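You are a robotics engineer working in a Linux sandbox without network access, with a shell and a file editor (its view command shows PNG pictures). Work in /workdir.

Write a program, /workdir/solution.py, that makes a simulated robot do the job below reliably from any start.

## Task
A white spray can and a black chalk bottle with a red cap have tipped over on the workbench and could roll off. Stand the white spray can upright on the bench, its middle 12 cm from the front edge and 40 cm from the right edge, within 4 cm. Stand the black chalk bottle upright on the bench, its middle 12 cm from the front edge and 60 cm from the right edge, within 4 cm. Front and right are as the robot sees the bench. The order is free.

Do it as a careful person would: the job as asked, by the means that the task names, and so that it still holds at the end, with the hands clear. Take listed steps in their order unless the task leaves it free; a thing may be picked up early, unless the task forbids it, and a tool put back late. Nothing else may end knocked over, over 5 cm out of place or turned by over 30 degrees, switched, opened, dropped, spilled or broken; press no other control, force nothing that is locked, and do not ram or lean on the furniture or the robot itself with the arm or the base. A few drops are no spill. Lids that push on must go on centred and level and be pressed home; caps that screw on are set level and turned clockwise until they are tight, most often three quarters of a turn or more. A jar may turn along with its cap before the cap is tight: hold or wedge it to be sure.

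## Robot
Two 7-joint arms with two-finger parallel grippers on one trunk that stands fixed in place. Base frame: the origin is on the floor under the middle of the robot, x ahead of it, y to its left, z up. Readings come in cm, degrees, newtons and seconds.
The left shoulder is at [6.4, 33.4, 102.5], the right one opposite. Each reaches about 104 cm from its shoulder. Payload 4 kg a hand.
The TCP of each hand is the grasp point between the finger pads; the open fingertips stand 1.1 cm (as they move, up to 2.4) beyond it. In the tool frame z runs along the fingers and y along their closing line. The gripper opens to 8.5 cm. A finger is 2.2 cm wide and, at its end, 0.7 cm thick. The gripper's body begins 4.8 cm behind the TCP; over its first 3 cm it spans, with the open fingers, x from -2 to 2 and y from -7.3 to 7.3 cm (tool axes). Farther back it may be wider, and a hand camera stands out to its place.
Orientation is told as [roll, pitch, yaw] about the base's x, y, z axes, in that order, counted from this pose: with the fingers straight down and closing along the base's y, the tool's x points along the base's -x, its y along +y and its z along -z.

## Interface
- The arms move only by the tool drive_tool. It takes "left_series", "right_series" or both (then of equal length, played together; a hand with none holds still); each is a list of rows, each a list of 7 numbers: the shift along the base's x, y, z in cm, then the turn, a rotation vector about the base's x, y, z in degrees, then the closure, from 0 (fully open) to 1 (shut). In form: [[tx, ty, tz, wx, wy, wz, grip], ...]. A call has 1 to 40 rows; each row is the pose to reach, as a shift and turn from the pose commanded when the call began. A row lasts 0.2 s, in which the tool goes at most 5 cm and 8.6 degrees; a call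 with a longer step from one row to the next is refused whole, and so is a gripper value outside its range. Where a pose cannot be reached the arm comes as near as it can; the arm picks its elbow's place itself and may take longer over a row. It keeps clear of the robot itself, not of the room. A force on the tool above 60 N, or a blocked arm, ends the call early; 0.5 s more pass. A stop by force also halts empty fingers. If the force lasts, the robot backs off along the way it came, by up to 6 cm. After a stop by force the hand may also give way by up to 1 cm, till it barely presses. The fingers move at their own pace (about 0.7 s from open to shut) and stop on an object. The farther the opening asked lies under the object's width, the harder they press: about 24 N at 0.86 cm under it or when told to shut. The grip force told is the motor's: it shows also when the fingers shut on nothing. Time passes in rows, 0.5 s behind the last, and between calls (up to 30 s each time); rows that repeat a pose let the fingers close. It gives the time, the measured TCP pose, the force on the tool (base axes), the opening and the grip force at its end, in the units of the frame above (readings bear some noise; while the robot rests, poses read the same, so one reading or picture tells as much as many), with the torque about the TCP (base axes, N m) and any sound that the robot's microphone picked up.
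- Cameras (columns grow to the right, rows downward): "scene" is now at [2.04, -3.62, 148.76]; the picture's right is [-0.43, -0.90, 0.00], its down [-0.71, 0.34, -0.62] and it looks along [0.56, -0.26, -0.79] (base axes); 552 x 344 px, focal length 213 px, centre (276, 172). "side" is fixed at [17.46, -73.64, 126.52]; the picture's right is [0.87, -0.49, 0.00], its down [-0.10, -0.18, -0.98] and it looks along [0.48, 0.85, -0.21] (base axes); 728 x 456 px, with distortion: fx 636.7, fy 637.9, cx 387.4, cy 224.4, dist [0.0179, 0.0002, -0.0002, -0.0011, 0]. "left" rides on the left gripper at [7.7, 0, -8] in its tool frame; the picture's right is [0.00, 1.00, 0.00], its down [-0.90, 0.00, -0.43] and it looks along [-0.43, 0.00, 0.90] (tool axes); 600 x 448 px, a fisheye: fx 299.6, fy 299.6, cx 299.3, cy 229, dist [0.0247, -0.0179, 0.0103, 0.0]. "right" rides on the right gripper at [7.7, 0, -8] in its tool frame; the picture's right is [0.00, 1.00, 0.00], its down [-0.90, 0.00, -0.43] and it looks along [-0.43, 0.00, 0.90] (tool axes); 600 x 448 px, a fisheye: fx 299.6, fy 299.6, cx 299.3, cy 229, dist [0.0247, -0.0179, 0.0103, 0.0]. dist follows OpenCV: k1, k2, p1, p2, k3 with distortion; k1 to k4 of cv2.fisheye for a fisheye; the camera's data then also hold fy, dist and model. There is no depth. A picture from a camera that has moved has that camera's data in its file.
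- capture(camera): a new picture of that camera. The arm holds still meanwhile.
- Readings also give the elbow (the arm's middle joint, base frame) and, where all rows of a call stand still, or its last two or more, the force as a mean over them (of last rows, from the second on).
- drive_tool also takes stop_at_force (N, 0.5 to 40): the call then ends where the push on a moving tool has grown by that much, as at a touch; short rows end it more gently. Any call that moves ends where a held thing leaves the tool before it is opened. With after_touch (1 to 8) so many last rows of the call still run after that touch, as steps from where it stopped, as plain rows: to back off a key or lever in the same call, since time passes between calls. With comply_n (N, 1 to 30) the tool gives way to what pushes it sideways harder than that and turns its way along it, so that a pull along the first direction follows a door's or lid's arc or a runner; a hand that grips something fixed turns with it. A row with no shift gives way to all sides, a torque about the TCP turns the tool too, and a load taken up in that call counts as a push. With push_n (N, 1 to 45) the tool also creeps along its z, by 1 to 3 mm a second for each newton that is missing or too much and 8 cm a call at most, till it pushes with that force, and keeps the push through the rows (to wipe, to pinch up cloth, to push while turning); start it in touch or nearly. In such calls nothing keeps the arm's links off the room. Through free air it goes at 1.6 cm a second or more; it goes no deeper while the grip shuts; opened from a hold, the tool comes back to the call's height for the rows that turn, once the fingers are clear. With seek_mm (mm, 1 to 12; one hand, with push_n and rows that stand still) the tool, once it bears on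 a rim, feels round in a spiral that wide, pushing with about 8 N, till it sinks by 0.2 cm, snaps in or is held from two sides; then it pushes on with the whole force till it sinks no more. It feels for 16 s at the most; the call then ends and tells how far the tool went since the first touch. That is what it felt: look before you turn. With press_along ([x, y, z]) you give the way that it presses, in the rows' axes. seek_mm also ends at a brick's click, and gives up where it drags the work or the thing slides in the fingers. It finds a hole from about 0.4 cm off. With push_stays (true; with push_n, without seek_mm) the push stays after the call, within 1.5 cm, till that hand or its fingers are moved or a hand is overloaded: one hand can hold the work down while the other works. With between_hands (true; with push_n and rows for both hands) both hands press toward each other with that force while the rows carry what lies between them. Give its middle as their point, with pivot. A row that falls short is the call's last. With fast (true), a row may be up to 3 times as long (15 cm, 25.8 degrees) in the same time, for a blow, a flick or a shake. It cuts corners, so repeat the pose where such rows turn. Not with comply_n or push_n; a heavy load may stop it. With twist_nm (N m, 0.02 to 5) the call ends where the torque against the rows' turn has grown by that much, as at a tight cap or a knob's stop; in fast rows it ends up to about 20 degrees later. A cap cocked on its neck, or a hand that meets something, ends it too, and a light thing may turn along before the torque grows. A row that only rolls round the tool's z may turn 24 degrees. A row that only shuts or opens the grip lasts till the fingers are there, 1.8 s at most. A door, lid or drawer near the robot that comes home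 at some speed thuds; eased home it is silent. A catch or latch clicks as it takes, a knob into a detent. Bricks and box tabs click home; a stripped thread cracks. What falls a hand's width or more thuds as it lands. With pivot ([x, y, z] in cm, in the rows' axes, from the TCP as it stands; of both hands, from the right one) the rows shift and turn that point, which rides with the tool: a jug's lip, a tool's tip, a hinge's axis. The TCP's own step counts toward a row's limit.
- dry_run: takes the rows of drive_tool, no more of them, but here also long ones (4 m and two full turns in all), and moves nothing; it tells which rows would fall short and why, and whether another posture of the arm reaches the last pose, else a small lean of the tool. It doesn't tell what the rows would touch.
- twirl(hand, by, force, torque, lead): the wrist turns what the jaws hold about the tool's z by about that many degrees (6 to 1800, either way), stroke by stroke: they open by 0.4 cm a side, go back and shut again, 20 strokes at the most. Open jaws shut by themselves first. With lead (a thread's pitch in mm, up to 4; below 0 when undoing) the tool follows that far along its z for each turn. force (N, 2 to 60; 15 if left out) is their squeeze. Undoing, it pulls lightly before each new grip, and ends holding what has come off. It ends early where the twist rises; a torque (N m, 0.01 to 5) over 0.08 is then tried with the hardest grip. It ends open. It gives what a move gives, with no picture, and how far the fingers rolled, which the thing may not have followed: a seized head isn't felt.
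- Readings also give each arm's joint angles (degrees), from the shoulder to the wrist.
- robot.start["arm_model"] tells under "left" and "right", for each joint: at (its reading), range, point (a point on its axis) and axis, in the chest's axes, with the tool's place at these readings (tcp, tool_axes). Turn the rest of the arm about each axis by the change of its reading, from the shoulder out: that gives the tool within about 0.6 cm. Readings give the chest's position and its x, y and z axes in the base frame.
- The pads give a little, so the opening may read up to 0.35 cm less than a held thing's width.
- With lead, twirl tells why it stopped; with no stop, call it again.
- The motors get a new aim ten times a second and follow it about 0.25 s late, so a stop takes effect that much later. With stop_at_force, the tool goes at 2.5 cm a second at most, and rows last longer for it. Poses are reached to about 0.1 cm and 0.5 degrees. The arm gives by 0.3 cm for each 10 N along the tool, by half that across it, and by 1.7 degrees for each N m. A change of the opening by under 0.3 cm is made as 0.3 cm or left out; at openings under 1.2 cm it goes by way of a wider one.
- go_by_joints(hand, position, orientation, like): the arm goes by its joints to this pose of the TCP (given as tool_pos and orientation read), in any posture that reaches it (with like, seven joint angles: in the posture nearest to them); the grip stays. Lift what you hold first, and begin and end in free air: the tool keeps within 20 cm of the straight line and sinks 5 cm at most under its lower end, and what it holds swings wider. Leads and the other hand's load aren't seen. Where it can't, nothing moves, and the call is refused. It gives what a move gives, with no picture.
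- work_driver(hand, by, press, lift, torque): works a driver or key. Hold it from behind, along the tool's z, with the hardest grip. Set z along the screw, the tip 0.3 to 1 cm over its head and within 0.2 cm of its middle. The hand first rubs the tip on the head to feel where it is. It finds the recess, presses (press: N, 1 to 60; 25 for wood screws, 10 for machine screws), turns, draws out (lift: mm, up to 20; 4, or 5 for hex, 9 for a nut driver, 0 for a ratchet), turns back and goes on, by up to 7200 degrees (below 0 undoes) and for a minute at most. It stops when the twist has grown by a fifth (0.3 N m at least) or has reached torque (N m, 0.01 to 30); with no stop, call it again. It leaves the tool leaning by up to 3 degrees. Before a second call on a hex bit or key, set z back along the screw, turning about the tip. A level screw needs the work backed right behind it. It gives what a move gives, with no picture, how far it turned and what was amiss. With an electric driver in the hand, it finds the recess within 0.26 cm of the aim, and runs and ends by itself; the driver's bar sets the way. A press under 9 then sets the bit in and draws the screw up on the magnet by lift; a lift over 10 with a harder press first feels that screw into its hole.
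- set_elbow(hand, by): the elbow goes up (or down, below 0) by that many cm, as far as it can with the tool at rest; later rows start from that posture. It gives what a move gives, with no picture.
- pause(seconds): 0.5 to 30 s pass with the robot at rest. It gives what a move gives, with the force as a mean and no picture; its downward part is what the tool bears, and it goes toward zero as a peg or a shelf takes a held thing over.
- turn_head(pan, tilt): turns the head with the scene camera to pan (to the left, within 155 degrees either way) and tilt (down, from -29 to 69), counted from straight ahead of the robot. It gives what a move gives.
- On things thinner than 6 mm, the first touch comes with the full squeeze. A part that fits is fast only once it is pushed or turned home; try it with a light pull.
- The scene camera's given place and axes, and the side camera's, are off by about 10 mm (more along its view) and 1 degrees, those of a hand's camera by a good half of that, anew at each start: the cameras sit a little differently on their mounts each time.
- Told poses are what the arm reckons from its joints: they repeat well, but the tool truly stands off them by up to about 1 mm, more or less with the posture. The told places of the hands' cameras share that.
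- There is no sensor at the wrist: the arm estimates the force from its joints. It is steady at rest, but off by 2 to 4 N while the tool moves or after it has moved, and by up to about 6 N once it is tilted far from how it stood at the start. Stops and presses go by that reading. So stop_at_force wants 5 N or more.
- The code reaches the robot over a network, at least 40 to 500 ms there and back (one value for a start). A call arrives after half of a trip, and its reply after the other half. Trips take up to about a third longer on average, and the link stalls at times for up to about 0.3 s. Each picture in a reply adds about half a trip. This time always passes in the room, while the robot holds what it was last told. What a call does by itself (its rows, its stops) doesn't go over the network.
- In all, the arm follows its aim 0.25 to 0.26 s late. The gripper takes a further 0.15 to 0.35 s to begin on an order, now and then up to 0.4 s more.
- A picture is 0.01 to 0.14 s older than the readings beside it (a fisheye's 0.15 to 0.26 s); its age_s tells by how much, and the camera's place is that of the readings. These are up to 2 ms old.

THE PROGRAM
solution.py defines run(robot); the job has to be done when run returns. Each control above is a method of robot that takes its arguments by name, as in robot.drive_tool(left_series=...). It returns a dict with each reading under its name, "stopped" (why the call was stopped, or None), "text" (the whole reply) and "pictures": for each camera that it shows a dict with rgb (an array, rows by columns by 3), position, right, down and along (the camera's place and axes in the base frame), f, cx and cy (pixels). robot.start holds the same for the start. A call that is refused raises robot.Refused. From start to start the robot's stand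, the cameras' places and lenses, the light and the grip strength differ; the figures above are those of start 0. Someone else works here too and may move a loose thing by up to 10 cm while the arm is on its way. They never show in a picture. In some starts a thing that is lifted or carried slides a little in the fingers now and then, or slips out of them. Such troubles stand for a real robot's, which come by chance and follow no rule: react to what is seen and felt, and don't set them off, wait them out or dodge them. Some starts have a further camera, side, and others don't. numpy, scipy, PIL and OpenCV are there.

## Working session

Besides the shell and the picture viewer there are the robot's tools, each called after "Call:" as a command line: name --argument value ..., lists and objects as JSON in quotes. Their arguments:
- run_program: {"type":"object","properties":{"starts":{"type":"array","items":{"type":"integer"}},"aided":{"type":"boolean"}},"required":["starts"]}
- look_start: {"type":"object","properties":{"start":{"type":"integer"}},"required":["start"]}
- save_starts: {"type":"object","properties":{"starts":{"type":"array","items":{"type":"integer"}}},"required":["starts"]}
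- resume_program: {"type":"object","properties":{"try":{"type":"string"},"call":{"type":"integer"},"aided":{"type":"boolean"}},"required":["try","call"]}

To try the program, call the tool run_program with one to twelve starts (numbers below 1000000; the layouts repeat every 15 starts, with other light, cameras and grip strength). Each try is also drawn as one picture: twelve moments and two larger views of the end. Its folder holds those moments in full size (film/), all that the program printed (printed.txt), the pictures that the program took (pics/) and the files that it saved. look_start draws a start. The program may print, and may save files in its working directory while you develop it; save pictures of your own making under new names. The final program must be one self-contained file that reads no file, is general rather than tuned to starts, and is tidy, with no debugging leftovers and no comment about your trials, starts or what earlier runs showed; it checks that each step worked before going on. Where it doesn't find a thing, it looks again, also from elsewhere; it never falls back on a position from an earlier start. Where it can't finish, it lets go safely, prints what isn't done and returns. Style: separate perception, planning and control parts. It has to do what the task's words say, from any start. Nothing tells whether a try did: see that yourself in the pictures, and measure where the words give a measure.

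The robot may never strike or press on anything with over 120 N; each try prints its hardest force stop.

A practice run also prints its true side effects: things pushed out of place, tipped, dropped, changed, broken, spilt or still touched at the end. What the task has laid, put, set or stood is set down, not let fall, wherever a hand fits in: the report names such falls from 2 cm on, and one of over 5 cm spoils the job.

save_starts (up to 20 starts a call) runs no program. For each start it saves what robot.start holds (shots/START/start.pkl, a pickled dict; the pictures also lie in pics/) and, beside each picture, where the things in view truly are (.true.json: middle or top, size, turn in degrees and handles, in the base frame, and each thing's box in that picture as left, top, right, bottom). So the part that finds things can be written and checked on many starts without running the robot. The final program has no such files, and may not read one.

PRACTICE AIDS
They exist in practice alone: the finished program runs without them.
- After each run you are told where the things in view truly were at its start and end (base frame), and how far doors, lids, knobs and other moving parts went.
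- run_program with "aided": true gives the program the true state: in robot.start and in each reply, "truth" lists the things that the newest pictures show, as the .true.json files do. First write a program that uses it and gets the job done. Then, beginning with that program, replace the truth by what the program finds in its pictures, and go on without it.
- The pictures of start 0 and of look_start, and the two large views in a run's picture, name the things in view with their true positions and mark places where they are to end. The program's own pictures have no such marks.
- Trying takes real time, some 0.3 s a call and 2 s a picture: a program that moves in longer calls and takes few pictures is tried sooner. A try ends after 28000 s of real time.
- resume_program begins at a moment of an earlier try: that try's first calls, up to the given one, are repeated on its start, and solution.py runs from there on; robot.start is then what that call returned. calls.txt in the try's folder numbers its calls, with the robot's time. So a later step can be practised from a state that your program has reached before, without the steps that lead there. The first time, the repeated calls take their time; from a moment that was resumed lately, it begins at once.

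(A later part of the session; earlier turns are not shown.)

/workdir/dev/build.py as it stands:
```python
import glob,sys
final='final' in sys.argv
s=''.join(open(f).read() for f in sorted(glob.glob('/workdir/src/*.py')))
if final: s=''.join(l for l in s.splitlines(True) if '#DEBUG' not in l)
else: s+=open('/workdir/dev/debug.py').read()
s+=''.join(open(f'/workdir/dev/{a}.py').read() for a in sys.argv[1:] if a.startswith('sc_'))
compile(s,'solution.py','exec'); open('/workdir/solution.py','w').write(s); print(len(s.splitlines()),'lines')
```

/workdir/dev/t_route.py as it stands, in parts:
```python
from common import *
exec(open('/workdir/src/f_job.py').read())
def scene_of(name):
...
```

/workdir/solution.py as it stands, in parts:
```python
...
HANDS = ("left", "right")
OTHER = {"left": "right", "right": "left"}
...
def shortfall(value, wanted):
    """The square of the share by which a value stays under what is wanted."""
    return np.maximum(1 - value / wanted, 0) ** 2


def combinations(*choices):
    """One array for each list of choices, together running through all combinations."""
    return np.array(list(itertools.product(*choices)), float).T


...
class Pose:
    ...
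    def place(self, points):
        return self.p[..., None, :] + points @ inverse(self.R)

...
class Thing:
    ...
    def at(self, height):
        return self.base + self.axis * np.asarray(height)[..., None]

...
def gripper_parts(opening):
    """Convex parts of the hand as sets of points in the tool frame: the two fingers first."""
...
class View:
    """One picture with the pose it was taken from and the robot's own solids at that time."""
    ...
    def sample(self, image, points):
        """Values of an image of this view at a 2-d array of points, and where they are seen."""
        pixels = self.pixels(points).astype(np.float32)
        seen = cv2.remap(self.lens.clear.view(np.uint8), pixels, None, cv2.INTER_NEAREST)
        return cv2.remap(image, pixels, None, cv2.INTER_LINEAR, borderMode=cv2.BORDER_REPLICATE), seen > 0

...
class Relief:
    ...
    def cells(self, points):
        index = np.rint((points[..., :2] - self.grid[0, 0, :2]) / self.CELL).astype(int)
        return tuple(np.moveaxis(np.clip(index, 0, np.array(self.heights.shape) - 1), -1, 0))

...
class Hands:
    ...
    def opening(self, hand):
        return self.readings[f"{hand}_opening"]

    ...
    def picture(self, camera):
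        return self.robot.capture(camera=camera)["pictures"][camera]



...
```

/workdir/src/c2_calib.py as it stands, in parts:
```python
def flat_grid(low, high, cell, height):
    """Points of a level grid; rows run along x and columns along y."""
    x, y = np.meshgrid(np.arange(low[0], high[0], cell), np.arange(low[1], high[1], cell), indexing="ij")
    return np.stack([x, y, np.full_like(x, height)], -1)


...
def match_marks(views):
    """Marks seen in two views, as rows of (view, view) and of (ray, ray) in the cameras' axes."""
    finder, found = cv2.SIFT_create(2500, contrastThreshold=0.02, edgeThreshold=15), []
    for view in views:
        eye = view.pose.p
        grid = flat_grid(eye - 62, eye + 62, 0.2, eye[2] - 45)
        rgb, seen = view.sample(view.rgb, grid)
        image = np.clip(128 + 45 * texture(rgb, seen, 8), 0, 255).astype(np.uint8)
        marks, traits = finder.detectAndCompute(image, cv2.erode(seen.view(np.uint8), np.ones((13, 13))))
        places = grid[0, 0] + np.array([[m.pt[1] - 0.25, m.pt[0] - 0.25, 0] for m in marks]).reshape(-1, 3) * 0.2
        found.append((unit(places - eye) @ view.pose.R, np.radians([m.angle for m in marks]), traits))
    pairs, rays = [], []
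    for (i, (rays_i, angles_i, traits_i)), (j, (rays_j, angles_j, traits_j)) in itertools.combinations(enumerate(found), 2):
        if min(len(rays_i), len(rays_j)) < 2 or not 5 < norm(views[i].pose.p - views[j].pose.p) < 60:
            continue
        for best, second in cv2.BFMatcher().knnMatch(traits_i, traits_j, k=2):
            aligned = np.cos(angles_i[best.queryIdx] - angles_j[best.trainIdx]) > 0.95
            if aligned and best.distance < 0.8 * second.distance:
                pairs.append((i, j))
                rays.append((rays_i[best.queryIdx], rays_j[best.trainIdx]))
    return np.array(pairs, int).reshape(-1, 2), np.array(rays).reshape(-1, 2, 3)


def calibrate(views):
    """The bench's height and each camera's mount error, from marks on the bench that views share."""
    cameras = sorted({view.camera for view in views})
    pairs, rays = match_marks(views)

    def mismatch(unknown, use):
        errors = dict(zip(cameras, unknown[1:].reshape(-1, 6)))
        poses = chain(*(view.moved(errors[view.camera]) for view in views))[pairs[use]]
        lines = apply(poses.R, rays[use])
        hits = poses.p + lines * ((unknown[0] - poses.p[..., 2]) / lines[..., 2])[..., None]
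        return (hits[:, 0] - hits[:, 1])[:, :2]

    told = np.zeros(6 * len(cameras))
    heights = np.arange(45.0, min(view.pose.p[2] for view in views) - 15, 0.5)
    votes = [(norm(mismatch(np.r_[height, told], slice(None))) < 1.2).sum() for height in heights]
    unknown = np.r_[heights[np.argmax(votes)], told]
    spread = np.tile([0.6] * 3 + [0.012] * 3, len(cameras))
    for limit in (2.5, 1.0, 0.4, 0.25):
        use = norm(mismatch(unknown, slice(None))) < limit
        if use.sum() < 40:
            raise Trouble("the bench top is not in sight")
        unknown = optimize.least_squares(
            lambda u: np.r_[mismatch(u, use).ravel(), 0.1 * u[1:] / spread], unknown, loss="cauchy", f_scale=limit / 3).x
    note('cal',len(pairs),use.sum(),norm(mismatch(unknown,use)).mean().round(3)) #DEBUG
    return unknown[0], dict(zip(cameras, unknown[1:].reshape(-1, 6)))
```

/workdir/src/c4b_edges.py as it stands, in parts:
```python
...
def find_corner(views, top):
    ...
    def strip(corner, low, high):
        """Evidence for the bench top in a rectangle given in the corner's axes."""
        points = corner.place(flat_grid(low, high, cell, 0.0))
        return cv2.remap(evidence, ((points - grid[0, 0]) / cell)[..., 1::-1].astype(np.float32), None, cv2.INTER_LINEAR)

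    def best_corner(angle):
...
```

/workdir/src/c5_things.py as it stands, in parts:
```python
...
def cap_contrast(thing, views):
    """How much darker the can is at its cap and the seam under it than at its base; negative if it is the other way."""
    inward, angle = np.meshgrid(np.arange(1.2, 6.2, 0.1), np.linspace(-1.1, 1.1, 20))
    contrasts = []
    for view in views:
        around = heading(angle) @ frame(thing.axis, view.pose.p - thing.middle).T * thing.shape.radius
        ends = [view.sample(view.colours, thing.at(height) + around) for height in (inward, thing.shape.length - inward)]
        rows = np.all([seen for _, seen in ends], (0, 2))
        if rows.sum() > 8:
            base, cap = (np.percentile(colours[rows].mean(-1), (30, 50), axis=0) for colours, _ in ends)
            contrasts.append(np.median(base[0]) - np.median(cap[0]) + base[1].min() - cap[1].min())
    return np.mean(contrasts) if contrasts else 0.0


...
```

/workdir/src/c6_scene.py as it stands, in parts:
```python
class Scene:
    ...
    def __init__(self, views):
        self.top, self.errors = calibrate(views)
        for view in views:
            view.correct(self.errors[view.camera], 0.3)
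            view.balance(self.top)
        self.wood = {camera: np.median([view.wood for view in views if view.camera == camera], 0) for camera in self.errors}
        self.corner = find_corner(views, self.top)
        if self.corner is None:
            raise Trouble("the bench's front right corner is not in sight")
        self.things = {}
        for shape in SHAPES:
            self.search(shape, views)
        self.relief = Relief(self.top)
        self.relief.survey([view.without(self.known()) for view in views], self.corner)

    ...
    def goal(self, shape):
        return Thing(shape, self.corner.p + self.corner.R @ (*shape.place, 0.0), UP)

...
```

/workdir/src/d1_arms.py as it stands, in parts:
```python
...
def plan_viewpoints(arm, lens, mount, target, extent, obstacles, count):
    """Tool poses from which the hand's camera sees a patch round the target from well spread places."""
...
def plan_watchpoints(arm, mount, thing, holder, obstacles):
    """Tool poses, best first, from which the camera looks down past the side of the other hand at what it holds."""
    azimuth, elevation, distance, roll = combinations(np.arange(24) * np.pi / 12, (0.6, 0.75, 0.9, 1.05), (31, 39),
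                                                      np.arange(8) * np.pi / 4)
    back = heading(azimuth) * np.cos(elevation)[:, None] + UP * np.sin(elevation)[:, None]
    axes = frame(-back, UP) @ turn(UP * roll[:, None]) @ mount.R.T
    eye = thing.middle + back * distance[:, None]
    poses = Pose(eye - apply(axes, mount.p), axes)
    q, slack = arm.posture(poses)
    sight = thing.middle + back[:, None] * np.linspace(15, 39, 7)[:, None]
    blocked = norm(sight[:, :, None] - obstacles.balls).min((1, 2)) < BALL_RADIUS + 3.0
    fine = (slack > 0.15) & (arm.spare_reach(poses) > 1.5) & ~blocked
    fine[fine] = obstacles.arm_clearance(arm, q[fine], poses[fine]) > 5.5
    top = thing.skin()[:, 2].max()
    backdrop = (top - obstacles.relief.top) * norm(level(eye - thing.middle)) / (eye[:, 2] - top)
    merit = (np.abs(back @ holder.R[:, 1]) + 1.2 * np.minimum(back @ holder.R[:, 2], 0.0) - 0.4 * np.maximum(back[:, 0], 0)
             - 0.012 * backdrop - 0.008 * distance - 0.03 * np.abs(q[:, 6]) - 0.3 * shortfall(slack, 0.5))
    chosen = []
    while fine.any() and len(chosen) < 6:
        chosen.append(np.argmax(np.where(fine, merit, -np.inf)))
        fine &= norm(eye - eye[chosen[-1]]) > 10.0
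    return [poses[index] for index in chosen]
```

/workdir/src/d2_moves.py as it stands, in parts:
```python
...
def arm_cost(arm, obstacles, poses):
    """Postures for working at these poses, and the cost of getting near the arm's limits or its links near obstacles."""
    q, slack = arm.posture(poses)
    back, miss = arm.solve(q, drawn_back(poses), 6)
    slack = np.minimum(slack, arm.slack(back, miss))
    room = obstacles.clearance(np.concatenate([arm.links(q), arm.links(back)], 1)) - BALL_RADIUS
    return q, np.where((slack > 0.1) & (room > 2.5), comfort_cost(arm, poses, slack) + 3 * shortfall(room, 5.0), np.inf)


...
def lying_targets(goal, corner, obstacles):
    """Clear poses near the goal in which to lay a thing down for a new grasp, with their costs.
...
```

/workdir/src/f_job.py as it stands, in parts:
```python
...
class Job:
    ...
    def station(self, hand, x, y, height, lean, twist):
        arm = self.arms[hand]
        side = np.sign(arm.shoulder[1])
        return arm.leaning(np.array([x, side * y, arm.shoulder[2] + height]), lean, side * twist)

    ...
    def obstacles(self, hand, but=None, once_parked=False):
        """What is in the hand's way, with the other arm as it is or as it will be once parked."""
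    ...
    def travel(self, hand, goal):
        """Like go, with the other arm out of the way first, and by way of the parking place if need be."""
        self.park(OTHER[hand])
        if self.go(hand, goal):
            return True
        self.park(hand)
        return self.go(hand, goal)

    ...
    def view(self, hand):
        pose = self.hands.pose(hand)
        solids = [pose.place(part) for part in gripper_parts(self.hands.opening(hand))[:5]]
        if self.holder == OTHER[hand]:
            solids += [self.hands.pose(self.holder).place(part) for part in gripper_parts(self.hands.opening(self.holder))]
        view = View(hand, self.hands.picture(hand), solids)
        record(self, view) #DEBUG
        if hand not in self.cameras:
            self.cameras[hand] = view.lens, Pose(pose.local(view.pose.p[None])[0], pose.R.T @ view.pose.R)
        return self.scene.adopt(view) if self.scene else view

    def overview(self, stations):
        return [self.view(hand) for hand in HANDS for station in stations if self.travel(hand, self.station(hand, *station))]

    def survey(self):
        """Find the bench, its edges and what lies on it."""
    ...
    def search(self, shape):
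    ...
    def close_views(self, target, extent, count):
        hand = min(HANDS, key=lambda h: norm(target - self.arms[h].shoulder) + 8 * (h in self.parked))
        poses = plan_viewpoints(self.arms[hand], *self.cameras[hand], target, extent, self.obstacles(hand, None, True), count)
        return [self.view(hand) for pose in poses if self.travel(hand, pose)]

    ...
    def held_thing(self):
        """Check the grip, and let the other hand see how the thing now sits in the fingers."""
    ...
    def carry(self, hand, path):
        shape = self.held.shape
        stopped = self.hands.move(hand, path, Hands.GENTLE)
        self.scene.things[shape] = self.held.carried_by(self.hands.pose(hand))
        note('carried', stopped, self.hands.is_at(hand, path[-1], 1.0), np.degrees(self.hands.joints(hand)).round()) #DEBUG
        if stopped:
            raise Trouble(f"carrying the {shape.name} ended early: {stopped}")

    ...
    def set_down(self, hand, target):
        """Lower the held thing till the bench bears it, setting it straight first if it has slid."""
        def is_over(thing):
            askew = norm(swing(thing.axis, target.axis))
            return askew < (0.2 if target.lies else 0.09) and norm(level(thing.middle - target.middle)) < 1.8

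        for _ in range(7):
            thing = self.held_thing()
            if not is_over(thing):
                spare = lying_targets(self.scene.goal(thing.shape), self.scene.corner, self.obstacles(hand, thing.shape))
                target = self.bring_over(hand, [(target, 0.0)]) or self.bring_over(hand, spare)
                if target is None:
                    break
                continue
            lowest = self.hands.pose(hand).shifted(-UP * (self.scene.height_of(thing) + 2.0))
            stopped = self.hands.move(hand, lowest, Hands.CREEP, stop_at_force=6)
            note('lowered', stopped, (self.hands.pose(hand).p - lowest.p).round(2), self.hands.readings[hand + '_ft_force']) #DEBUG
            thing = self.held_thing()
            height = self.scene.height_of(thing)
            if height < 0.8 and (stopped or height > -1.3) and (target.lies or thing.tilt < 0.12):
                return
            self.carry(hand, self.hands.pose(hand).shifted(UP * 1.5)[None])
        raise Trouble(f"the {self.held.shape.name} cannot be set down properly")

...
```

```bash
cd /workdir; python - <<'E'
def sub(p,a,b):
    s=open(p).read(); assert s.count(a)==1,(p,a,s.count(a)); open(p,'w').write(s.replace(a,b))
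p='src/c2_calib.py'
sub(p,'''    for (i, (rays_i, angles_i, traits_i)), (j, (rays_j, angles_j, traits_j)) in itertools.combinations(enumerate(found), 2):
''','''    for i, j in itertools.combinations(range(len(views)), 2):
        (rays_i, angles_i, traits_i), (rays_j, angles_j, traits_j) = found[i], found[j]
''')
sub(p,'''        unknown = optimize.least_squares(
            lambda u: np.r_[mismatch(u, use).ravel(), 0.1 * u[1:] / spread], unknown, loss="cauchy", f_scale=limit / 3).x
''','''        unknown = optimize.least_squares(lambda u: np.r_[mismatch(u, use).ravel(), 0.1 * u[1:] / spread],
                                         unknown, loss="cauchy", f_scale=limit / 3).x
''')
sub('src/c4b_edges.py','''        points = corner.place(flat_grid(low, high, cell, 0.0))
        return cv2.remap(evidence, ((points - grid[0, 0]) / cell)[..., 1::-1].astype(np.float32), None, cv2.INTER_LINEAR)
''','''        cells = (corner.place(flat_grid(low, high, cell, 0.0)) - grid[0, 0]) / cell
        return cv2.remap(evidence, cells[..., 1::-1].astype(np.float32), None, cv2.INTER_LINEAR)
''')
sub('src/c5_things.py','''        ends = [view.sample(view.colours, thing.at(height) + around) for height in (inward, thing.shape.length - inward)]
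''','''        ends = [view.sample(view.colours, thing.at(height) + around)
                for height in (inward, thing.shape.length - inward)]
''')
sub('src/c6_scene.py','''        self.wood = {camera: np.median([view.wood for view in views if view.camera == camera], 0) for camera in self.errors}
''','''        self.wood = {camera: np.median([view.wood for view in views if view.camera == camera], 0)
                     for camera in self.errors}
''')
sub('src/d1_arms.py','''    merit = (np.abs(back @ holder.R[:, 1]) + 1.2 * np.minimum(back @ holder.R[:, 2], 0.0) - 0.4 * np.maximum(back[:, 0], 0)
             - 0.012 * backdrop - 0.008 * distance - 0.03 * np.abs(q[:, 6]) - 0.3 * shortfall(slack, 0.5))
''','''    merit = (np.abs(back @ holder.R[:, 1]) + 1.2 * np.minimum(back @ holder.R[:, 2], 0)
             - 0.4 * np.maximum(back[:, 0], 0) - 0.012 * backdrop - 0.008 * distance
             - 0.03 * np.abs(q[:, 6]) - 0.3 * shortfall(slack, 0.5))
''')
sub('src/d2_moves.py','"""Postures for working at these poses, and the cost of getting near the arm\'s limits or its links near obstacles."""','"""Postures for working at these poses, and the cost of how near the arm gets to its limits and to obstacles."""')
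p='src/f_job.py'
sub(p,'''        pose = self.hands.pose(hand)
        solids = [pose.place(part) for part in gripper_parts(self.hands.opening(hand))[:5]]
        if self.holder == OTHER[hand]:
            solids += [self.hands.pose(self.holder).place(part) for part in gripper_parts(self.hands.opening(self.holder))]
        view = View(hand, self.hands.picture(hand), solids)
''','''        """A new picture from the hand's camera."""
        def parts(of):
            return [self.hands.pose(of).place(part) for part in gripper_parts(self.hands.opening(of))]

        solids = parts(hand)[:5] + (parts(self.holder) if self.holder == OTHER[hand] else [])
        pose, view = self.hands.pose(hand), View(hand, self.hands.picture(hand), solids)
''')
sub(p,'''        return [self.view(hand) for hand in HANDS for station in stations if self.travel(hand, self.station(hand, *station))]
''','''        return [self.view(hand) for hand in HANDS for station in stations
                if self.travel(hand, self.station(hand, *station))]
''')
sub(p,'''        poses = plan_viewpoints(self.arms[hand], *self.cameras[hand], target, extent, self.obstacles(hand, None, True), count)
''','''        obstacles = self.obstacles(hand, once_parked=True)
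        poses = plan_viewpoints(self.arms[hand], *self.cameras[hand], target, extent, obstacles, count)
''')
sub(p,'''                spare = lying_targets(self.scene.goal(thing.shape), self.scene.corner, self.obstacles(hand, thing.shape))
''','''                spare = lying_targets(self.scene.goal(shape), self.scene.corner, self.obstacles(hand, shape))
''')
sub(p,'''        for _ in range(7):
            thing = self.held_thing()
''','''        shape = self.held.shape
        for _ in range(7):
            thing = self.held_thing()
''')
sub(p,'''f"the {self.held.shape.name} cannot be set down properly"''','''f"the {shape.name} cannot be set down properly"''')
s=open('dev/build.py').read()
s=s.replace("s=''.join(open(f).read() for f in sorted(glob.glob('/workdir/src/*.py')))","s='\\n\\n\\n'.join(open(f).read().strip('\\n') for f in sorted(glob.glob('/workdir/src/*.py')))+'\\n'")
open('dev/build.py','w').write(s)
E
python dev/build.py final; awk 'length>120{print FNR": "length}' solution.py; python - <<'E'
import ast,re
s=open('/workdir/solution.py').read(); t=ast.parse(s)
names=[n.name for n in ast.walk(t) if isinstance(n,(ast.FunctionDef,ast.ClassDef))]+[x.id for n in ast.walk(t) if isinstance(n,ast.Assign) for tg in n.targets for x in ast.walk(tg) if isinstance(x,ast.Name)]
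print('unused:',sorted({n for n in names if len(re.findall(r'\b'+n+r'\b',s))<2}))
print(re.findall(r'\n{4,}',s), [l for l in s.splitlines() if re.search(r'note\(|DEBUG|truth|pickle|\s+$',l)])
for f in ast.walk(t):
    if isinstance(f,ast.FunctionDef):
        used={x.id for x in ast.walk(f) if isinstance(x,ast.Name) and isinstance(x.ctx,ast.Load)}
        st={x.id for x in ast.walk(f) if isinstance(x,ast.Name) and isinstance(x.ctx,ast.Store)}|{a.arg for a in f.args.args}
        if st-used-{'_','self'}: print(f.name,st-used-{'_','self'})
E
grep -n "#" solution.py | grep -v "=====" | cut -c1-150
```

```text
1720 lines
unused: ['__len__']
[] []
smooth_costs {'out'}
18:# Geometry
148:    holds: tuple        # range of heights where the fingers may take it
149:    balance: float      # height of its centre of mass
150:    place: tuple        # where it is to stand: from the bench's front edge and from its right edge
232:BALL_RADIUS = 5.0    # of the balls that stand for an arm's links and its hand
255:            box((-2.0, 0, 2.0), (-3.0, -1.5, 0, 1.5, 3.0), (-4.8, -7.0, -9.0)),     # palm
256:            drum(3.9, (-9.0, -13.0, -17.0, -21.0)),                                 # flange
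257:            box((6.7, 10.1), (-1.4, 0, 1.4), (-7.8, -11.4)),                        # camera
258:            box((-6.0, -3.8), (-1.5, 0, 1.5), (-7.2, -11.8)),                       # connector
259:            box((3.8, 7.6), (-5.0, 0, 5.0), (-14.0, -16.6))]                        # wrist module
263:# Perception
830:# Planning
835:    LEVER = 30.0    # a miss by this length weighs as much as one by a radian
1037:APPROACH = 10.0    # length of the hand's straight way to a thing and away from it
1038:HOVER = 2.2        # height of a carried thing over the bench and over its place
1039:LEAP = 3.3         # its height over clutter, which it must not catch if it sags in the fingers
1040:LIFT = 3.0         # how far a thing is raised, at the least, before it is carried off
1041:EASY = 7.5         # a move that costs less is taken without looking for a way round
1061:    route: Pose = None    # the empty hand's way to the grasp
1296:# Control
1301:    BRISK, GENTLE, SLOW, CREEP = (4.0, 0.13), (3.0, 0.125), (0.9, 0.04), (0.2, 0.02)    # cm and radians a row
1387:# The job
1391:    # Where the left hand looks from, the right one mirrored: x, y, height over the shoulder, lean, twist.
1401:        self.relief = Relief(self.arms["left"].shoulder[2])    # till the bench is found: all under the shoulders
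1402:        self.cameras = {}           # each hand's lens and its place on the hand
1404:        self.holder = None          # the hand that is at a thing
1405:        self.held = None            # that thing, in the tool's frame
1407:        self.done = set()           # what has been seen in its place since anything was last handled
1409:    # ---- getting about
1470:    # ---- looking
1552:    # ---- handling
```

Call:
run_program --starts '[101,102,103,104,105,106]'

```text
start 101: the program ran to its end; ended at 441 s after 171 calls; force stops 0; side effects: none; picture: runs/020_start101/film.png
truly, at the start (base frame, cm): fly spray can middle [77.3, 4.3, 91.1], turned 39.0 degrees; assembly bench top [92.0, 40.0, 88.0], turned 90.0 degrees; chalk bottle middle [85.2, 18.4, 90.5], turned -159.0 degrees; floor offcut middle [70.0, -15.0, 88.9], turned 90.0 degrees
truly, at the end (base frame, cm): fly spray can middle [59.2, -20.1, 99.8], turned 80.0 degrees; assembly bench top [92.0, 40.0, 88.0], turned 90.0 degrees; chalk bottle middle [59.1, 0.2, 93.3], turned 107.0 degrees; fly spray cap middle [59.2, -20.1, 110.9], turned 80.0 degrees
truly, parts that move: dowel slides from 0 (shut) to 14 (open) mm: 0 at the start, 0 to 0 on the way, 0 at the end; bench impact driver chuck turns from 0 (shut) to 360 (open) degrees: -0 at the start, -0 to -0 on the way, -0 at the end; bench drill chuck turns from 0 (shut) to 360 (open) degrees: -0 at the start, -0 to -0 on the way, -0 at the end; bench drill direction switch slides from -4 (shut) to 4 (open) mm: 4 at the start, 4 to 4 on the way, 4 at the end; bench drill trigger slides from 0 (shut) to 7 (open) mm: -0 at the start, -0 to -0 on the way, -0 at the end; second old screw head turns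 from 0 (shut) to 360 (open) degrees: -0 at the start, -0 to -0 on the way, -0 at the end; first old screw head turns from 0 (shut) to 360 (open) degrees: -0 at the start, -0 to -0 on the way, -0 at the end; front right screw slides from 0 (shut) to 22 (open) mm: 0 at the start, 0 to 0 on the way, 0 at the end
Setback: carrying the white spray can ended early: stopped in row 7 (right hand): the held thing left the tool; the commanded pose is now the measured one.

start 102: the program ran to its end; ended at 423 s after 145 calls; force stops 0; side effects: none; picture: runs/020_start102/film.png
truly, at the start (base frame, cm): fly spray can middle [77.3, -0.7, 91.1], turned 39.0 degrees; chalk bottle middle [85.2, 13.5, 90.5], turned -159.0 degrees; floor offcut middle [64.0, 22.0, 88.9], turned 90.0 degrees; fly spray cap middle [70.3, 8.0, 91.1], turned 39.0 degrees
truly, at the end (base frame, cm): fly spray can middle [58.8, -24.9, 99.8], turned 59.0 degrees; assembly bench top [92.0, 35.0, 88.0], turned 90.0 degrees; chalk bottle middle [59.2, -5.1, 93.3], turned 109.0 degrees; fly spray cap middle [58.8, -24.9, 110.9], turned 59.0 degrees
truly, parts that move: dowel slides from 0 (shut) to 14 (open) mm: 0 at the start, 0 to 0 on the way, 0 at the end; bench impact driver chuck turns from 0 (shut) to 360 (open) degrees: -0 at the start, -0 to -0 on the way, -0 at the end; bench impact driver trigger slides from 0 (shut) to 7 (open) mm: -0 at the start, -0 to -0 on the way, -0 at the end; bench drill chuck turns from 0 (shut) to 360 (open) degrees: -0 at the start, -0 to -0 on the way, -0 at the end; first old screw head turns from 0 (shut) to 360 (open) degrees: -0 at the start, -0 to -0 on the way, -0 at the end; bench drill direction switch slides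 from -4 (shut) to 4 (open) mm: 4 at the start, 4 to 4 on the way, 4 at the end; bench drill trigger slides from 0 (shut) to 7 (open) mm: -0 at the start, -0 to -0 on the way, -0 at the end; second old screw head turns from 0 (shut) to 360 (open) degrees: -0 at the start, -0 to -0 on the way, -0 at the end

start 103: the program ran to its end; ended at 386 s after 144 calls; force stops 0; side effects: none; picture: runs/020_start103/film.png
truly, at the start (base frame, cm): fly spray can middle [77.3, -0.7, 91.1], turned 39.0 degrees; assembly bench top [92.0, 35.0, 88.0], turned 90.0 degrees; chalk bottle middle [85.2, 13.5, 90.5], turned -159.0 degrees; floor offcut middle [64.0, 22.0, 88.9], turned 90.0 degrees
truly, at the end (base frame, cm): fly spray can middle [59.0, -24.4, 99.8], turned 74.0 degrees; assembly bench top [92.0, 35.0, 88.0], turned 90.0 degrees; chalk bottle middle [59.2, -5.0, 93.3], turned 115.0 degrees; fly spray cap middle [59.0, -24.4, 110.9], turned 74.0 degrees
truly, parts that move: dowel slides from 0 (shut) to 14 (open) mm: 0 at the start, 0 to 0 on the way, 0 at the end; bench impact driver chuck turns from 0 (shut) to 360 (open) degrees: -0 at the start, -0 to -0 on the way, -0 at the end; bench impact driver trigger slides from 0 (shut) to 7 (open) mm: -0 at the start, -0 to -0 on the way, -0 at the end; bench impact driver direction switch slides from -4 (shut) to 4 (open) mm: 4 at the start, 4 to 4 on the way, 4 at the end; bench drill chuck turns from 0 (shut) to 360 (open) degrees: -0 at the start, -0 to -0 on the way, -0 at the end; bench drill trigger slides from 0 (shut) to 7 (open) mm: -0 at the start, -0 to -0 on the way, -0 at the end; first old screw head turns from 0 (shut) to 360 (open) degrees: -0 at the start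, -0 to -0 on the way, -0 at the end; bench drill direction switch slides from -4 (shut) to 4 (open) mm: 4 at the start, 4 to 4 on the way, 4 at the end

start 104: the program ran to its end; ended at 393 s after 145 calls; force stops 0; side effects: none; picture: runs/020_start104/film.png
truly, at the start (base frame, cm): fly spray can middle [77.3, -0.7, 91.1], turned 39.0 degrees; assembly bench top [92.0, 35.0, 88.0], turned 90.0 degrees; chalk bottle middle [85.2, 13.5, 90.5], turned -159.0 degrees; floor offcut middle [64.0, 22.0, 88.9], turned 90.0 degrees; fly spray cap middle [70.3, 8.0, 91.1], turned 39.0 degrees; waste elbow middle [74.5, 22.5, 90.3], turned 89.0 degrees
truly, at the end (base frame, cm): fly spray can middle [59.2, -24.5, 99.8], turned 73.0 degrees; assembly bench top [92.0, 35.0, 88.0], turned 90.0 degrees; chalk bottle middle [59.1, -4.9, 93.3], turned 105.0 degrees; fly spray cap middle [59.2, -24.5, 110.9], turned 73.0 degrees
truly, parts that move: dowel slides from 0 (shut) to 14 (open) mm: 0 at the start, 0 to 0 on the way, 0 at the end; bench impact driver chuck turns from 0 (shut) to 360 (open) degrees: -0 at the start, -0 to -0 on the way, -0 at the end; bench impact driver trigger slides from 0 (shut) to 7 (open) mm: -0 at the start, -0 to -0 on the way, -0 at the end; bench impact driver direction switch slides from -4 (shut) to 4 (open) mm: 4 at the start, 4 to 4 on the way, 4 at the end; bench drill chuck turns from 0 (shut) to 360 (open) degrees: -0 at the start, -0 to -0 on the way, -0 at the end; first old screw head turns from 0 (shut) to 360 (open) degrees: -0 at the start, -0 to -0 on the way, -0 at the end; bench drill direction switch slides from -4 (shut) to 4 (open) mm: 4 at the start, 4 to 4 on the way, 4 at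 the end; bench drill trigger slides from 0 (shut) to 7 (open) mm: -0 at the start, -0 to -0 on the way, -0 at the end

start 105: the program ran to its end; ended at 441 s after 145 calls; force stops 0; side effects: none; picture: runs/020_start105/film.png
truly, at the start (base frame, cm): fly spray can middle [72.3, -5.7, 91.1], turned 39.0 degrees; assembly bench top [87.0, 30.0, 88.0], turned 90.0 degrees; chalk bottle middle [80.2, 8.4, 90.5], turned -159.0 degrees; floor offcut middle [59.0, 17.0, 88.9], turned 90.0 degrees; fly spray cap middle [65.3, 3.0, 91.1], turned 39.0 degrees; waste elbow middle [69.6, 17.4, 90.3], turned 89.0 degrees; floor offcut middle [65.0, -25.0, 88.9], turned 90.0 degrees
truly, at the end (base frame, cm): fly spray can middle [54.0, -29.8, 99.8], turned 73.0 degrees; assembly bench top [87.0, 30.0, 88.0], turned 90.0 degrees; chalk bottle middle [54.1, -9.8, 93.3], turned 113.0 degrees; fly spray cap middle [54.0, -29.8, 110.9], turned 73.0 degrees
truly, parts that move: dowel slides from 0 (shut) to 14 (open) mm: 0 at the start, 0 to 0 on the way, 0 at the end; bench impact driver chuck turns from 0 (shut) to 360 (open) degrees: -0 at the start, -0 to -0 on the way, -0 at the end; bench impact driver trigger slides from 0 (shut) to 7 (open) mm: -0 at the start, -0 to -0 on the way, -0 at the end; bench impact driver direction switch slides from -4 (shut) to 4 (open) mm: 4 at the start, 4 to 4 on the way, 4 at the end; bench drill chuck turns from 0 (shut) to 360 (open) degrees: -0 at the start, -0 to -0 on the way, -0 at the end; first old screw head turns from 0 (shut) to 360 (open) degrees: -0 at the start, -0 to -0 on the way, -0 at the end; second old screw head turns from 0 (shut) to 360 (open) degrees: -0 at the start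, -0 to -0 on the way, -0 at the end; bench drill direction switch slides from -4 (shut) to 4 (open) mm: 4 at the start, 4 to 4 on the way, 4 at the end

start 106: the program ran to its end; ended at 372 s after 144 calls; force stops 0; side effects: none; picture: runs/020_start106/film.png
truly, at the start (base frame, cm): fly spray can middle [77.3, 4.3, 91.1], turned 39.0 degrees; assembly bench top [92.0, 40.0, 88.0], turned 90.0 degrees; chalk bottle middle [85.2, 18.5, 90.5], turned -159.0 degrees; floor offcut middle [70.0, -15.0, 88.9], turned 90.0 degrees; floor offcut middle [64.0, 27.0, 88.9], turned 90.0 degrees; fly spray cap middle [70.3, 13.0, 91.1], turned 39.0 degrees
truly, at the end (base frame, cm): fly spray can middle [59.1, -19.4, 99.8], turned 104.0 degrees; assembly bench top [92.0, 40.0, 88.0], turned 90.0 degrees; chalk bottle middle [59.1, 0.2, 93.3], turned 103.0 degrees; fly spray cap middle [59.1, -19.4, 110.9], turned 104.0 degrees
truly, parts that move: dowel slides from 0 (shut) to 14 (open) mm: 0 at the start, 0 to 0 on the way, 0 at the end; bench impact driver chuck turns from 0 (shut) to 360 (open) degrees: -0 at the start, -0 to -0 on the way, -0 at the end; bench drill chuck turns from 0 (shut) to 360 (open) degrees: -0 at the start, -0 to -0 on the way, -0 at the end; bench drill direction switch slides from -4 (shut) to 4 (open) mm: 4 at the start, 4 to 4 on the way, 4 at the end; bench drill trigger slides from 0 (shut) to 7 (open) mm: -0 at the start, -0 to -0 on the way, -0 at the end; second old screw head turns from 0 (shut) to 360 (open) degrees: -0 at the start, -0 to -0 on the way, -0 at the end; first old screw head turns from 0 (shut) to 360 (open) degrees: -0 at the start, -0 to -0 on the way, -0 at the end;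 front right screw slides from 0 (shut) to 22 (open) mm: 0 at the start, 0 to 0 on the way, 0 at the end
```

```bash
cd /workdir; cp solution.py keep/solution_020.py; cmp solution.py runs/020_start101/solution.py && echo same; cat runs/020_*/printed.txt
```

```text
same
Setback: carrying the white spray can ended early: stopped in row 7 (right hand): the held thing left the tool; the commanded pose is now the measured one.
```

View /workdir/runs/020_start101/film.png

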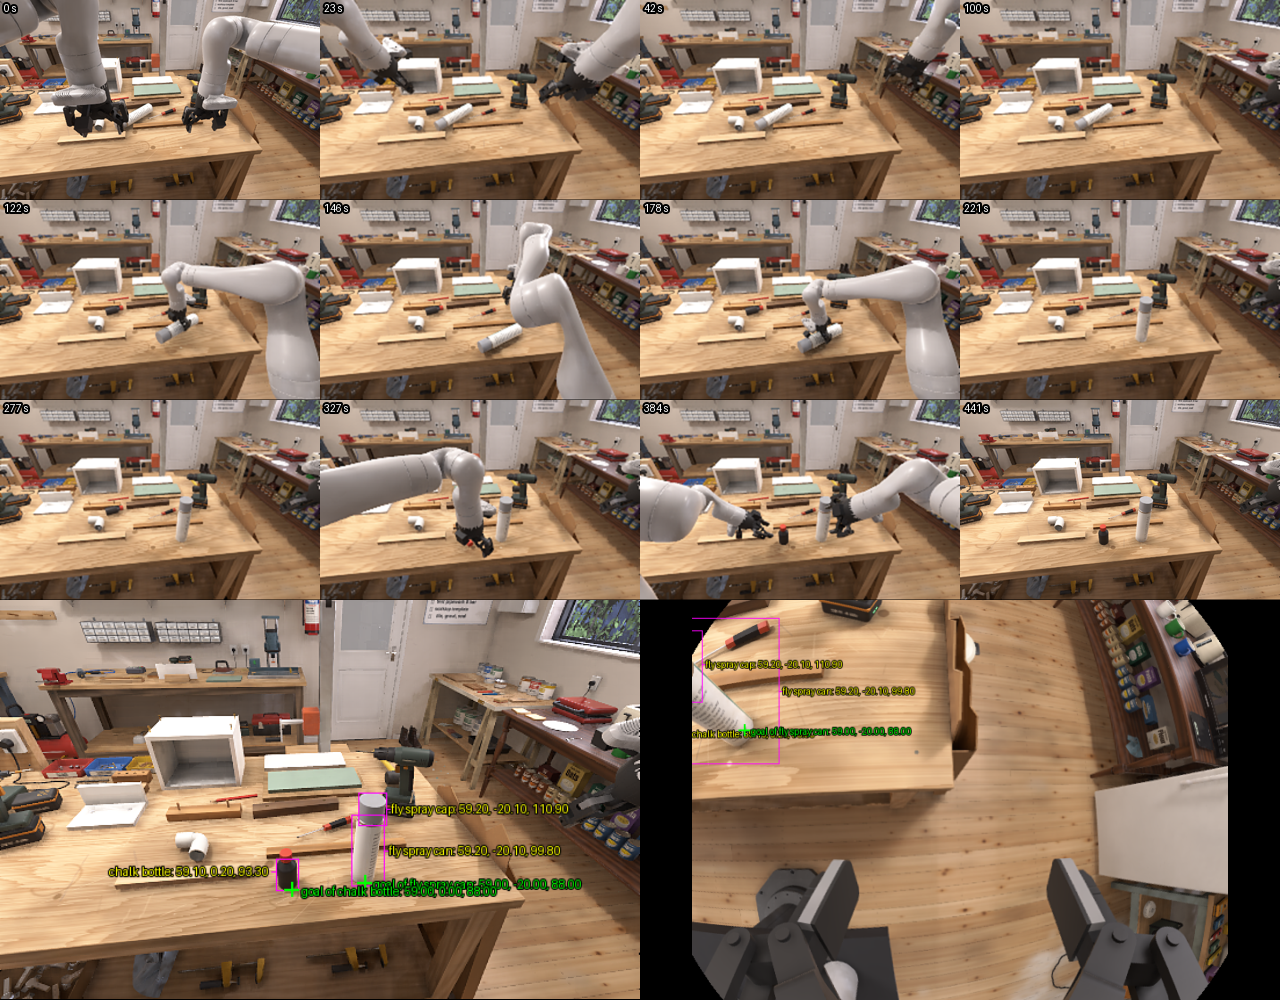

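```bash
cd /workdir && wc -l solution.py && cmp solution.py keep/solution_020.py && echo same && grep -n -i -E "truth|open\(|pickle|imwrite|\.save\(|start ?[0-9]|debug|TODO" solution.py | head -20
```

```text
1720 solution.py
same
```

Call:
run_program --starts '[107,108,109,110,111,112]'

```text
start 107: the program ran to its end; ended at 461 s after 170 calls; force stops 0; side effects: none; picture: runs/021_start107/film.png
truly, at the start (base frame, cm): fly spray can middle [77.3, -0.7, 91.1], turned 39.0 degrees; assembly bench top [92.0, 35.0, 88.0], turned 90.0 degrees; chalk bottle middle [85.2, 13.5, 90.5], turned -159.0 degrees; floor offcut middle [64.0, 22.0, 88.9], turned 90.0 degrees; floor offcut middle [70.0, -20.0, 88.9], turned 90.0 degrees; fly spray cap middle [70.3, 8.0, 91.1], turned 39.0 degrees
truly, at the end (base frame, cm): fly spray can middle [59.2, -24.6, 99.8], turned 59.0 degrees; assembly bench top [92.0, 35.0, 88.0], turned 90.0 degrees; chalk bottle middle [59.0, -5.0, 93.3], turned 99.0 degrees; fly spray cap middle [59.2, -24.6, 110.9], turned 59.0 degrees
truly, parts that move: dowel slides from 0 (shut) to 14 (open) mm: 0 at the start, 0 to 0 on the way, 0 at the end; bench impact driver chuck turns from 0 (shut) to 360 (open) degrees: -0 at the start, -0 to -0 on the way, -0 at the end; bench impact driver trigger slides from 0 (shut) to 7 (open) mm: -0 at the start, -0 to -0 on the way, -0 at the end; bench impact driver direction switch slides from -4 (shut) to 4 (open) mm: 4 at the start, 4 to 4 on the way, 4 at the end; bench drill chuck turns from 0 (shut) to 360 (open) degrees: -0 at the start, -0 to -0 on the way, -0 at the end; bench drill direction switch slides from -4 (shut) to 4 (open) mm: 4 at the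 start, 4 to 4 on the way, 4 at the end; bench drill trigger slides from 0 (shut) to 7 (open) mm: -0 at the start, -0 to -0 on the way, -0 at the end; first old screw head turns from 0 (shut) to 360 (open) degrees: -0 at the start, -0 to -0 on the way, -0 at the end
Setback: carrying the black chalk bottle ended early: stopped in row 8 (left hand): the held thing left the tool; the commanded pose is now the measured one.

start 108: the program ran to its end; ended at 468 s after 165 calls; force stops 0; side effects: none; picture: runs/021_start108/film.png
truly, at the start (base frame, cm): fly spray can middle [72.3, -5.7, 91.1], turned 39.0 degrees; assembly bench top [87.0, 30.0, 88.0], turned 90.0 degrees; chalk bottle middle [80.2, 8.5, 90.5], turned -159.0 degrees; floor offcut middle [65.0, -25.0, 88.9], turned 90.0 degrees; floor offcut middle [59.0, 17.0, 88.9], turned 90.0 degrees; cross-head screwdriver middle [74.3, -22.3, 89.2], turned 110.0 degrees; bench drill direction switch middle [81.8, -49.4, 106.7], slid to 0.4 (shut -0.4, open 0.4); fly spray cap middle [65.3, 3.0, 91.1], turned 39.0 degrees; bench drill chuck middle [85.0, -41.7, 109.6], turned to -0.0 degrees (shut 0.0, open 360.0); bench drill trigger middle [82.9, -47.4, 105.0], slid to -0.0 (shut 0.0, open 0.7); bench drill middle [82.0, -50.1, 103.2], turned 70.0 degrees
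truly, at the end (base frame, cm): fly spray can middle [54.2, -29.6, 99.8], turned 70.0 degrees; assembly bench top [87.0, 30.0, 88.0], turned 90.0 degrees; chalk bottle middle [54.2, -9.8, 93.3], turned 144.0 degrees; fly spray cap middle [54.2, -29.6, 110.9], turned 70.0 degrees
truly, parts that move: bench drill direction switch slides from -4 (shut) to 4 (open) mm: 4 at the start, 4 to 4 on the way, 4 at the end; bench drill chuck turns from 0 (shut) to 360 (open) degrees: -0 at the start, -0 to -0 on the way, -0 at the end; bench drill trigger slides from 0 (shut) to 7 (open) mm: -0 at the start, -0 to -0 on the way, -0 at the end; dowel slides from 0 (shut) to 14 (open) mm: 0 at the start, 0 to 0 on the way, 0 at the end; bench impact driver chuck turns from 0 (shut) to 360 (open) degrees: -0 at the start, -0 to -0 on the way, -0 at the end; bench impact driver trigger slides from 0 (shut) to 7 (open) mm: -0 at the start, -0 to -0 on the way, -0 at the end; bench impact driver direction switch slides from -4 (shut) to 4 (open) mm: 4 at the start, 4 to 4 on the way, 4 at the end; first old screw head turns from 0 (shut) to 360 (open) degrees: -0 at the start, -0 to -0 on the way, -0 at the end
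Setback: carrying the black chalk bottle ended early: stopped in row 15 (left hand): the held thing left the tool; the commanded pose is now the measured one.

start 109: the program ran to its end; ended at 416 s after 145 calls; force stops 0; side effects: none; picture: runs/021_start109/film.png
truly, at the start (base frame, cm): fly spray can middle [77.3, 4.3, 91.1], turned 39.0 degrees; assembly bench top [92.0, 40.0, 88.0], turned 90.0 degrees; chalk bottle middle [85.2, 18.4, 90.5], turned -159.0 degrees; floor offcut middle [64.0, 27.0, 88.9], turned 90.0 degrees; fly spray cap middle [70.3, 13.0, 91.1], turned 39.0 degrees; waste elbow middle [74.6, 27.4, 90.3], turned 89.0 degrees
truly, at the end (base frame, cm): fly spray can middle [59.2, -19.6, 99.8], turned 105.0 degrees; assembly bench top [92.0, 40.0, 88.0], turned 90.0 degrees; chalk bottle middle [59.3, -0.2, 93.3], turned 112.0 degrees; fly spray cap middle [59.2, -19.6, 110.9], turned 105.0 degrees
truly, parts that move: dowel slides from 0 (shut) to 14 (open) mm: 0 at the start, 0 to 0 on the way, 0 at the end; bench impact driver chuck turns from 0 (shut) to 360 (open) degrees: -0 at the start, -0 to -0 on the way, -0 at the end; bench drill chuck turns from 0 (shut) to 360 (open) degrees: -0 at the start, -0 to -0 on the way, -0 at the end; bench drill direction switch slides from -4 (shut) to 4 (open) mm: 4 at the start, 4 to 4 on the way, 4 at the end; bench drill trigger slides from 0 (shut) to 7 (open) mm: -0 at the start, -0 to -0 on the way, -0 at the end; second old screw head turns from 0 (shut) to 360 (open) degrees: -0 at the start, -0 to -0 on the way, -0 at the end; first old screw head turns from 0 (shut) to 360 (open) degrees: -0 at the start, -0 to -0 on the way, -0 at the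 end; front right screw slides from 0 (shut) to 22 (open) mm: 0 at the start, 0 to 0 on the way, 0 at the end

start 110: the program ran to its end; ended at 625 s after 219 calls; force stops 0; side effects: none; picture: runs/021_start110/film.png
truly, at the start (base frame, cm): fly spray can middle [77.3, -0.7, 91.1], turned 39.0 degrees; assembly bench top [92.0, 35.0, 88.0], turned 90.0 degrees; chalk bottle middle [85.2, 13.4, 90.5], turned -159.0 degrees; floor offcut middle [64.0, 22.0, 88.9], turned 90.0 degrees; fly spray cap middle [70.3, 8.0, 91.1], turned 39.0 degrees
truly, at the end (base frame, cm): fly spray can middle [58.8, -25.2, 99.8], turned 62.0 degrees; assembly bench top [92.0, 35.0, 88.0], turned 90.0 degrees; chalk bottle middle [59.1, -5.1, 93.3], turned 136.0 degrees; fly spray cap middle [58.8, -25.2, 110.9], turned 62.0 degrees
truly, parts that move: dowel slides from 0 (shut) to 14 (open) mm: 0 at the start, 0 to 0 on the way, 0 at the end; bench impact driver chuck turns from 0 (shut) to 360 (open) degrees: -0 at the start, -0 to -0 on the way, -0 at the end; bench impact driver trigger slides from 0 (shut) to 7 (open) mm: -0 at the start, -0 to -0 on the way, -0 at the end; bench drill chuck turns from 0 (shut) to 360 (open) degrees: -0 at the start, -0 to -0 on the way, -0 at the end; bench drill trigger slides from 0 (shut) to 7 (open) mm: -0 at the start, -0 to -0 on the way, -0 at the end; first old screw head turns from 0 (shut) to 360 (open) degrees: -0 at the start, -0 to -0 on the way, -0 at the end; bench drill direction switch slides from -4 (shut) to 4 (open) mm: 4 at the start, 4 to 4 on the way, 4 at the end; second old screw head turns from 0 (shut) to 360 (open) degrees: -0 at the start, -0 to -0 on the way, -0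 at the end
Setback: carrying the black chalk bottle ended early: stopped in row 20 (left hand): the held thing left the tool; the commanded pose is now the measured one.
Setback: carrying the black chalk bottle ended early: stopped in row 22 (left hand): the held thing left the tool; the commanded pose is now the measured one.

start 111: the program ran to its end; ended at 419 s after 145 calls; force stops 0; side effects: none; picture: runs/021_start111/film.png
truly, at the start (base frame, cm): fly spray can middle [72.3, -5.7, 91.1], turned 39.0 degrees; assembly bench top [87.0, 30.0, 88.0], turned 90.0 degrees; chalk bottle middle [80.2, 8.5, 90.5], turned -159.0 degrees; floor offcut middle [59.0, 17.0, 88.9], turned 90.0 degrees; fly spray cap middle [65.3, 3.0, 91.1], turned 39.0 degrees; waste elbow middle [69.5, 17.5, 90.3], turned 89.0 degrees
truly, at the end (base frame, cm): fly spray can middle [54.1, -30.0, 99.8], turned 73.0 degrees; assembly bench top [87.0, 30.0, 88.0], turned 90.0 degrees; chalk bottle middle [54.1, -9.6, 93.3], turned 113.0 degrees; fly spray cap middle [54.1, -30.0, 110.9], turned 73.0 degrees
truly, parts that move: dowel slides from 0 (shut) to 14 (open) mm: 0 at the start, 0 to 0 on the way, 0 at the end; bench impact driver chuck turns from 0 (shut) to 360 (open) degrees: -0 at the start, -0 to -0 on the way, -0 at the end; bench impact driver trigger slides from 0 (shut) to 7 (open) mm: -0 at the start, -0 to -0 on the way, -0 at the end; bench impact driver direction switch slides from -4 (shut) to 4 (open) mm: 4 at the start, 4 to 4 on the way, 4 at the end; bench drill chuck turns from 0 (shut) to 360 (open) degrees: -0 at the start, -0 to -0 on the way, -0 at the end; bench drill direction switch slides from -4 (shut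) to 4 (open) mm: 4 at the start, 4 to 4 on the way, 4 at the end; bench drill trigger slides from 0 (shut) to 7 (open) mm: -0 at the start, -0 to -0 on the way, -0 at the end; first old screw head turns from 0 (shut) to 360 (open) degrees: -0 at the start, -0 to -0 on the way, -0 at the end

start 112: the program ran to its end; ended at 424 s after 145 calls; force stops 0; side effects: none; picture: runs/021_start112/film.png
truly, at the start (base frame, cm): fly spray can middle [77.3, 4.3, 91.1], turned 39.0 degrees; assembly bench top [92.0, 40.0, 88.0], turned 90.0 degrees; chalk bottle middle [85.2, 18.4, 90.5], turned -159.0 degrees; floor offcut middle [64.0, 27.0, 88.9], turned 90.0 degrees; fly spray cap middle [70.3, 13.0, 91.1], turned 39.0 degrees; waste elbow middle [74.6, 27.4, 90.3], turned 89.0 degrees
truly, at the end (base frame, cm): fly spray can middle [59.2, -19.5, 99.8], turned 104.0 degrees; assembly bench top [92.0, 40.0, 88.0], turned 90.0 degrees; chalk bottle middle [59.1, 0.1, 93.3], turned 113.0 degrees; fly spray cap middle [59.2, -19.5, 110.9], turned 104.0 degrees
truly, parts that move: dowel slides from 0 (shut) to 14 (open) mm: 0 at the start, 0 to 0 on the way, 0 at the end; bench impact driver chuck turns from 0 (shut) to 360 (open) degrees: -0 at the start, -0 to -0 on the way, -0 at the end; bench drill chuck turns from 0 (shut) to 360 (open) degrees: -0 at the start, -0 to -0 on the way, -0 at the end; bench drill direction switch slides from -4 (shut) to 4 (open) mm: 4 at the start, 4 to 4 on the way, 4 at the end; bench drill trigger slides from 0 (shut) to 7 (open) mm: -0 at the start, -0 to -0 on the way, -0 at the end; second old screw head turns from 0 (shut) to 360 (open) degrees: -0 at the start, -0 to -0 on the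 way, -0 at the end; first old screw head turns from 0 (shut) to 360 (open) degrees: -0 at the start, -0 to -0 on the way, -0 at the end; cam lock turns from 0 (shut) to 180 (open) degrees: 0 at the start, 0 to 0 on the way, 0 at the end
```

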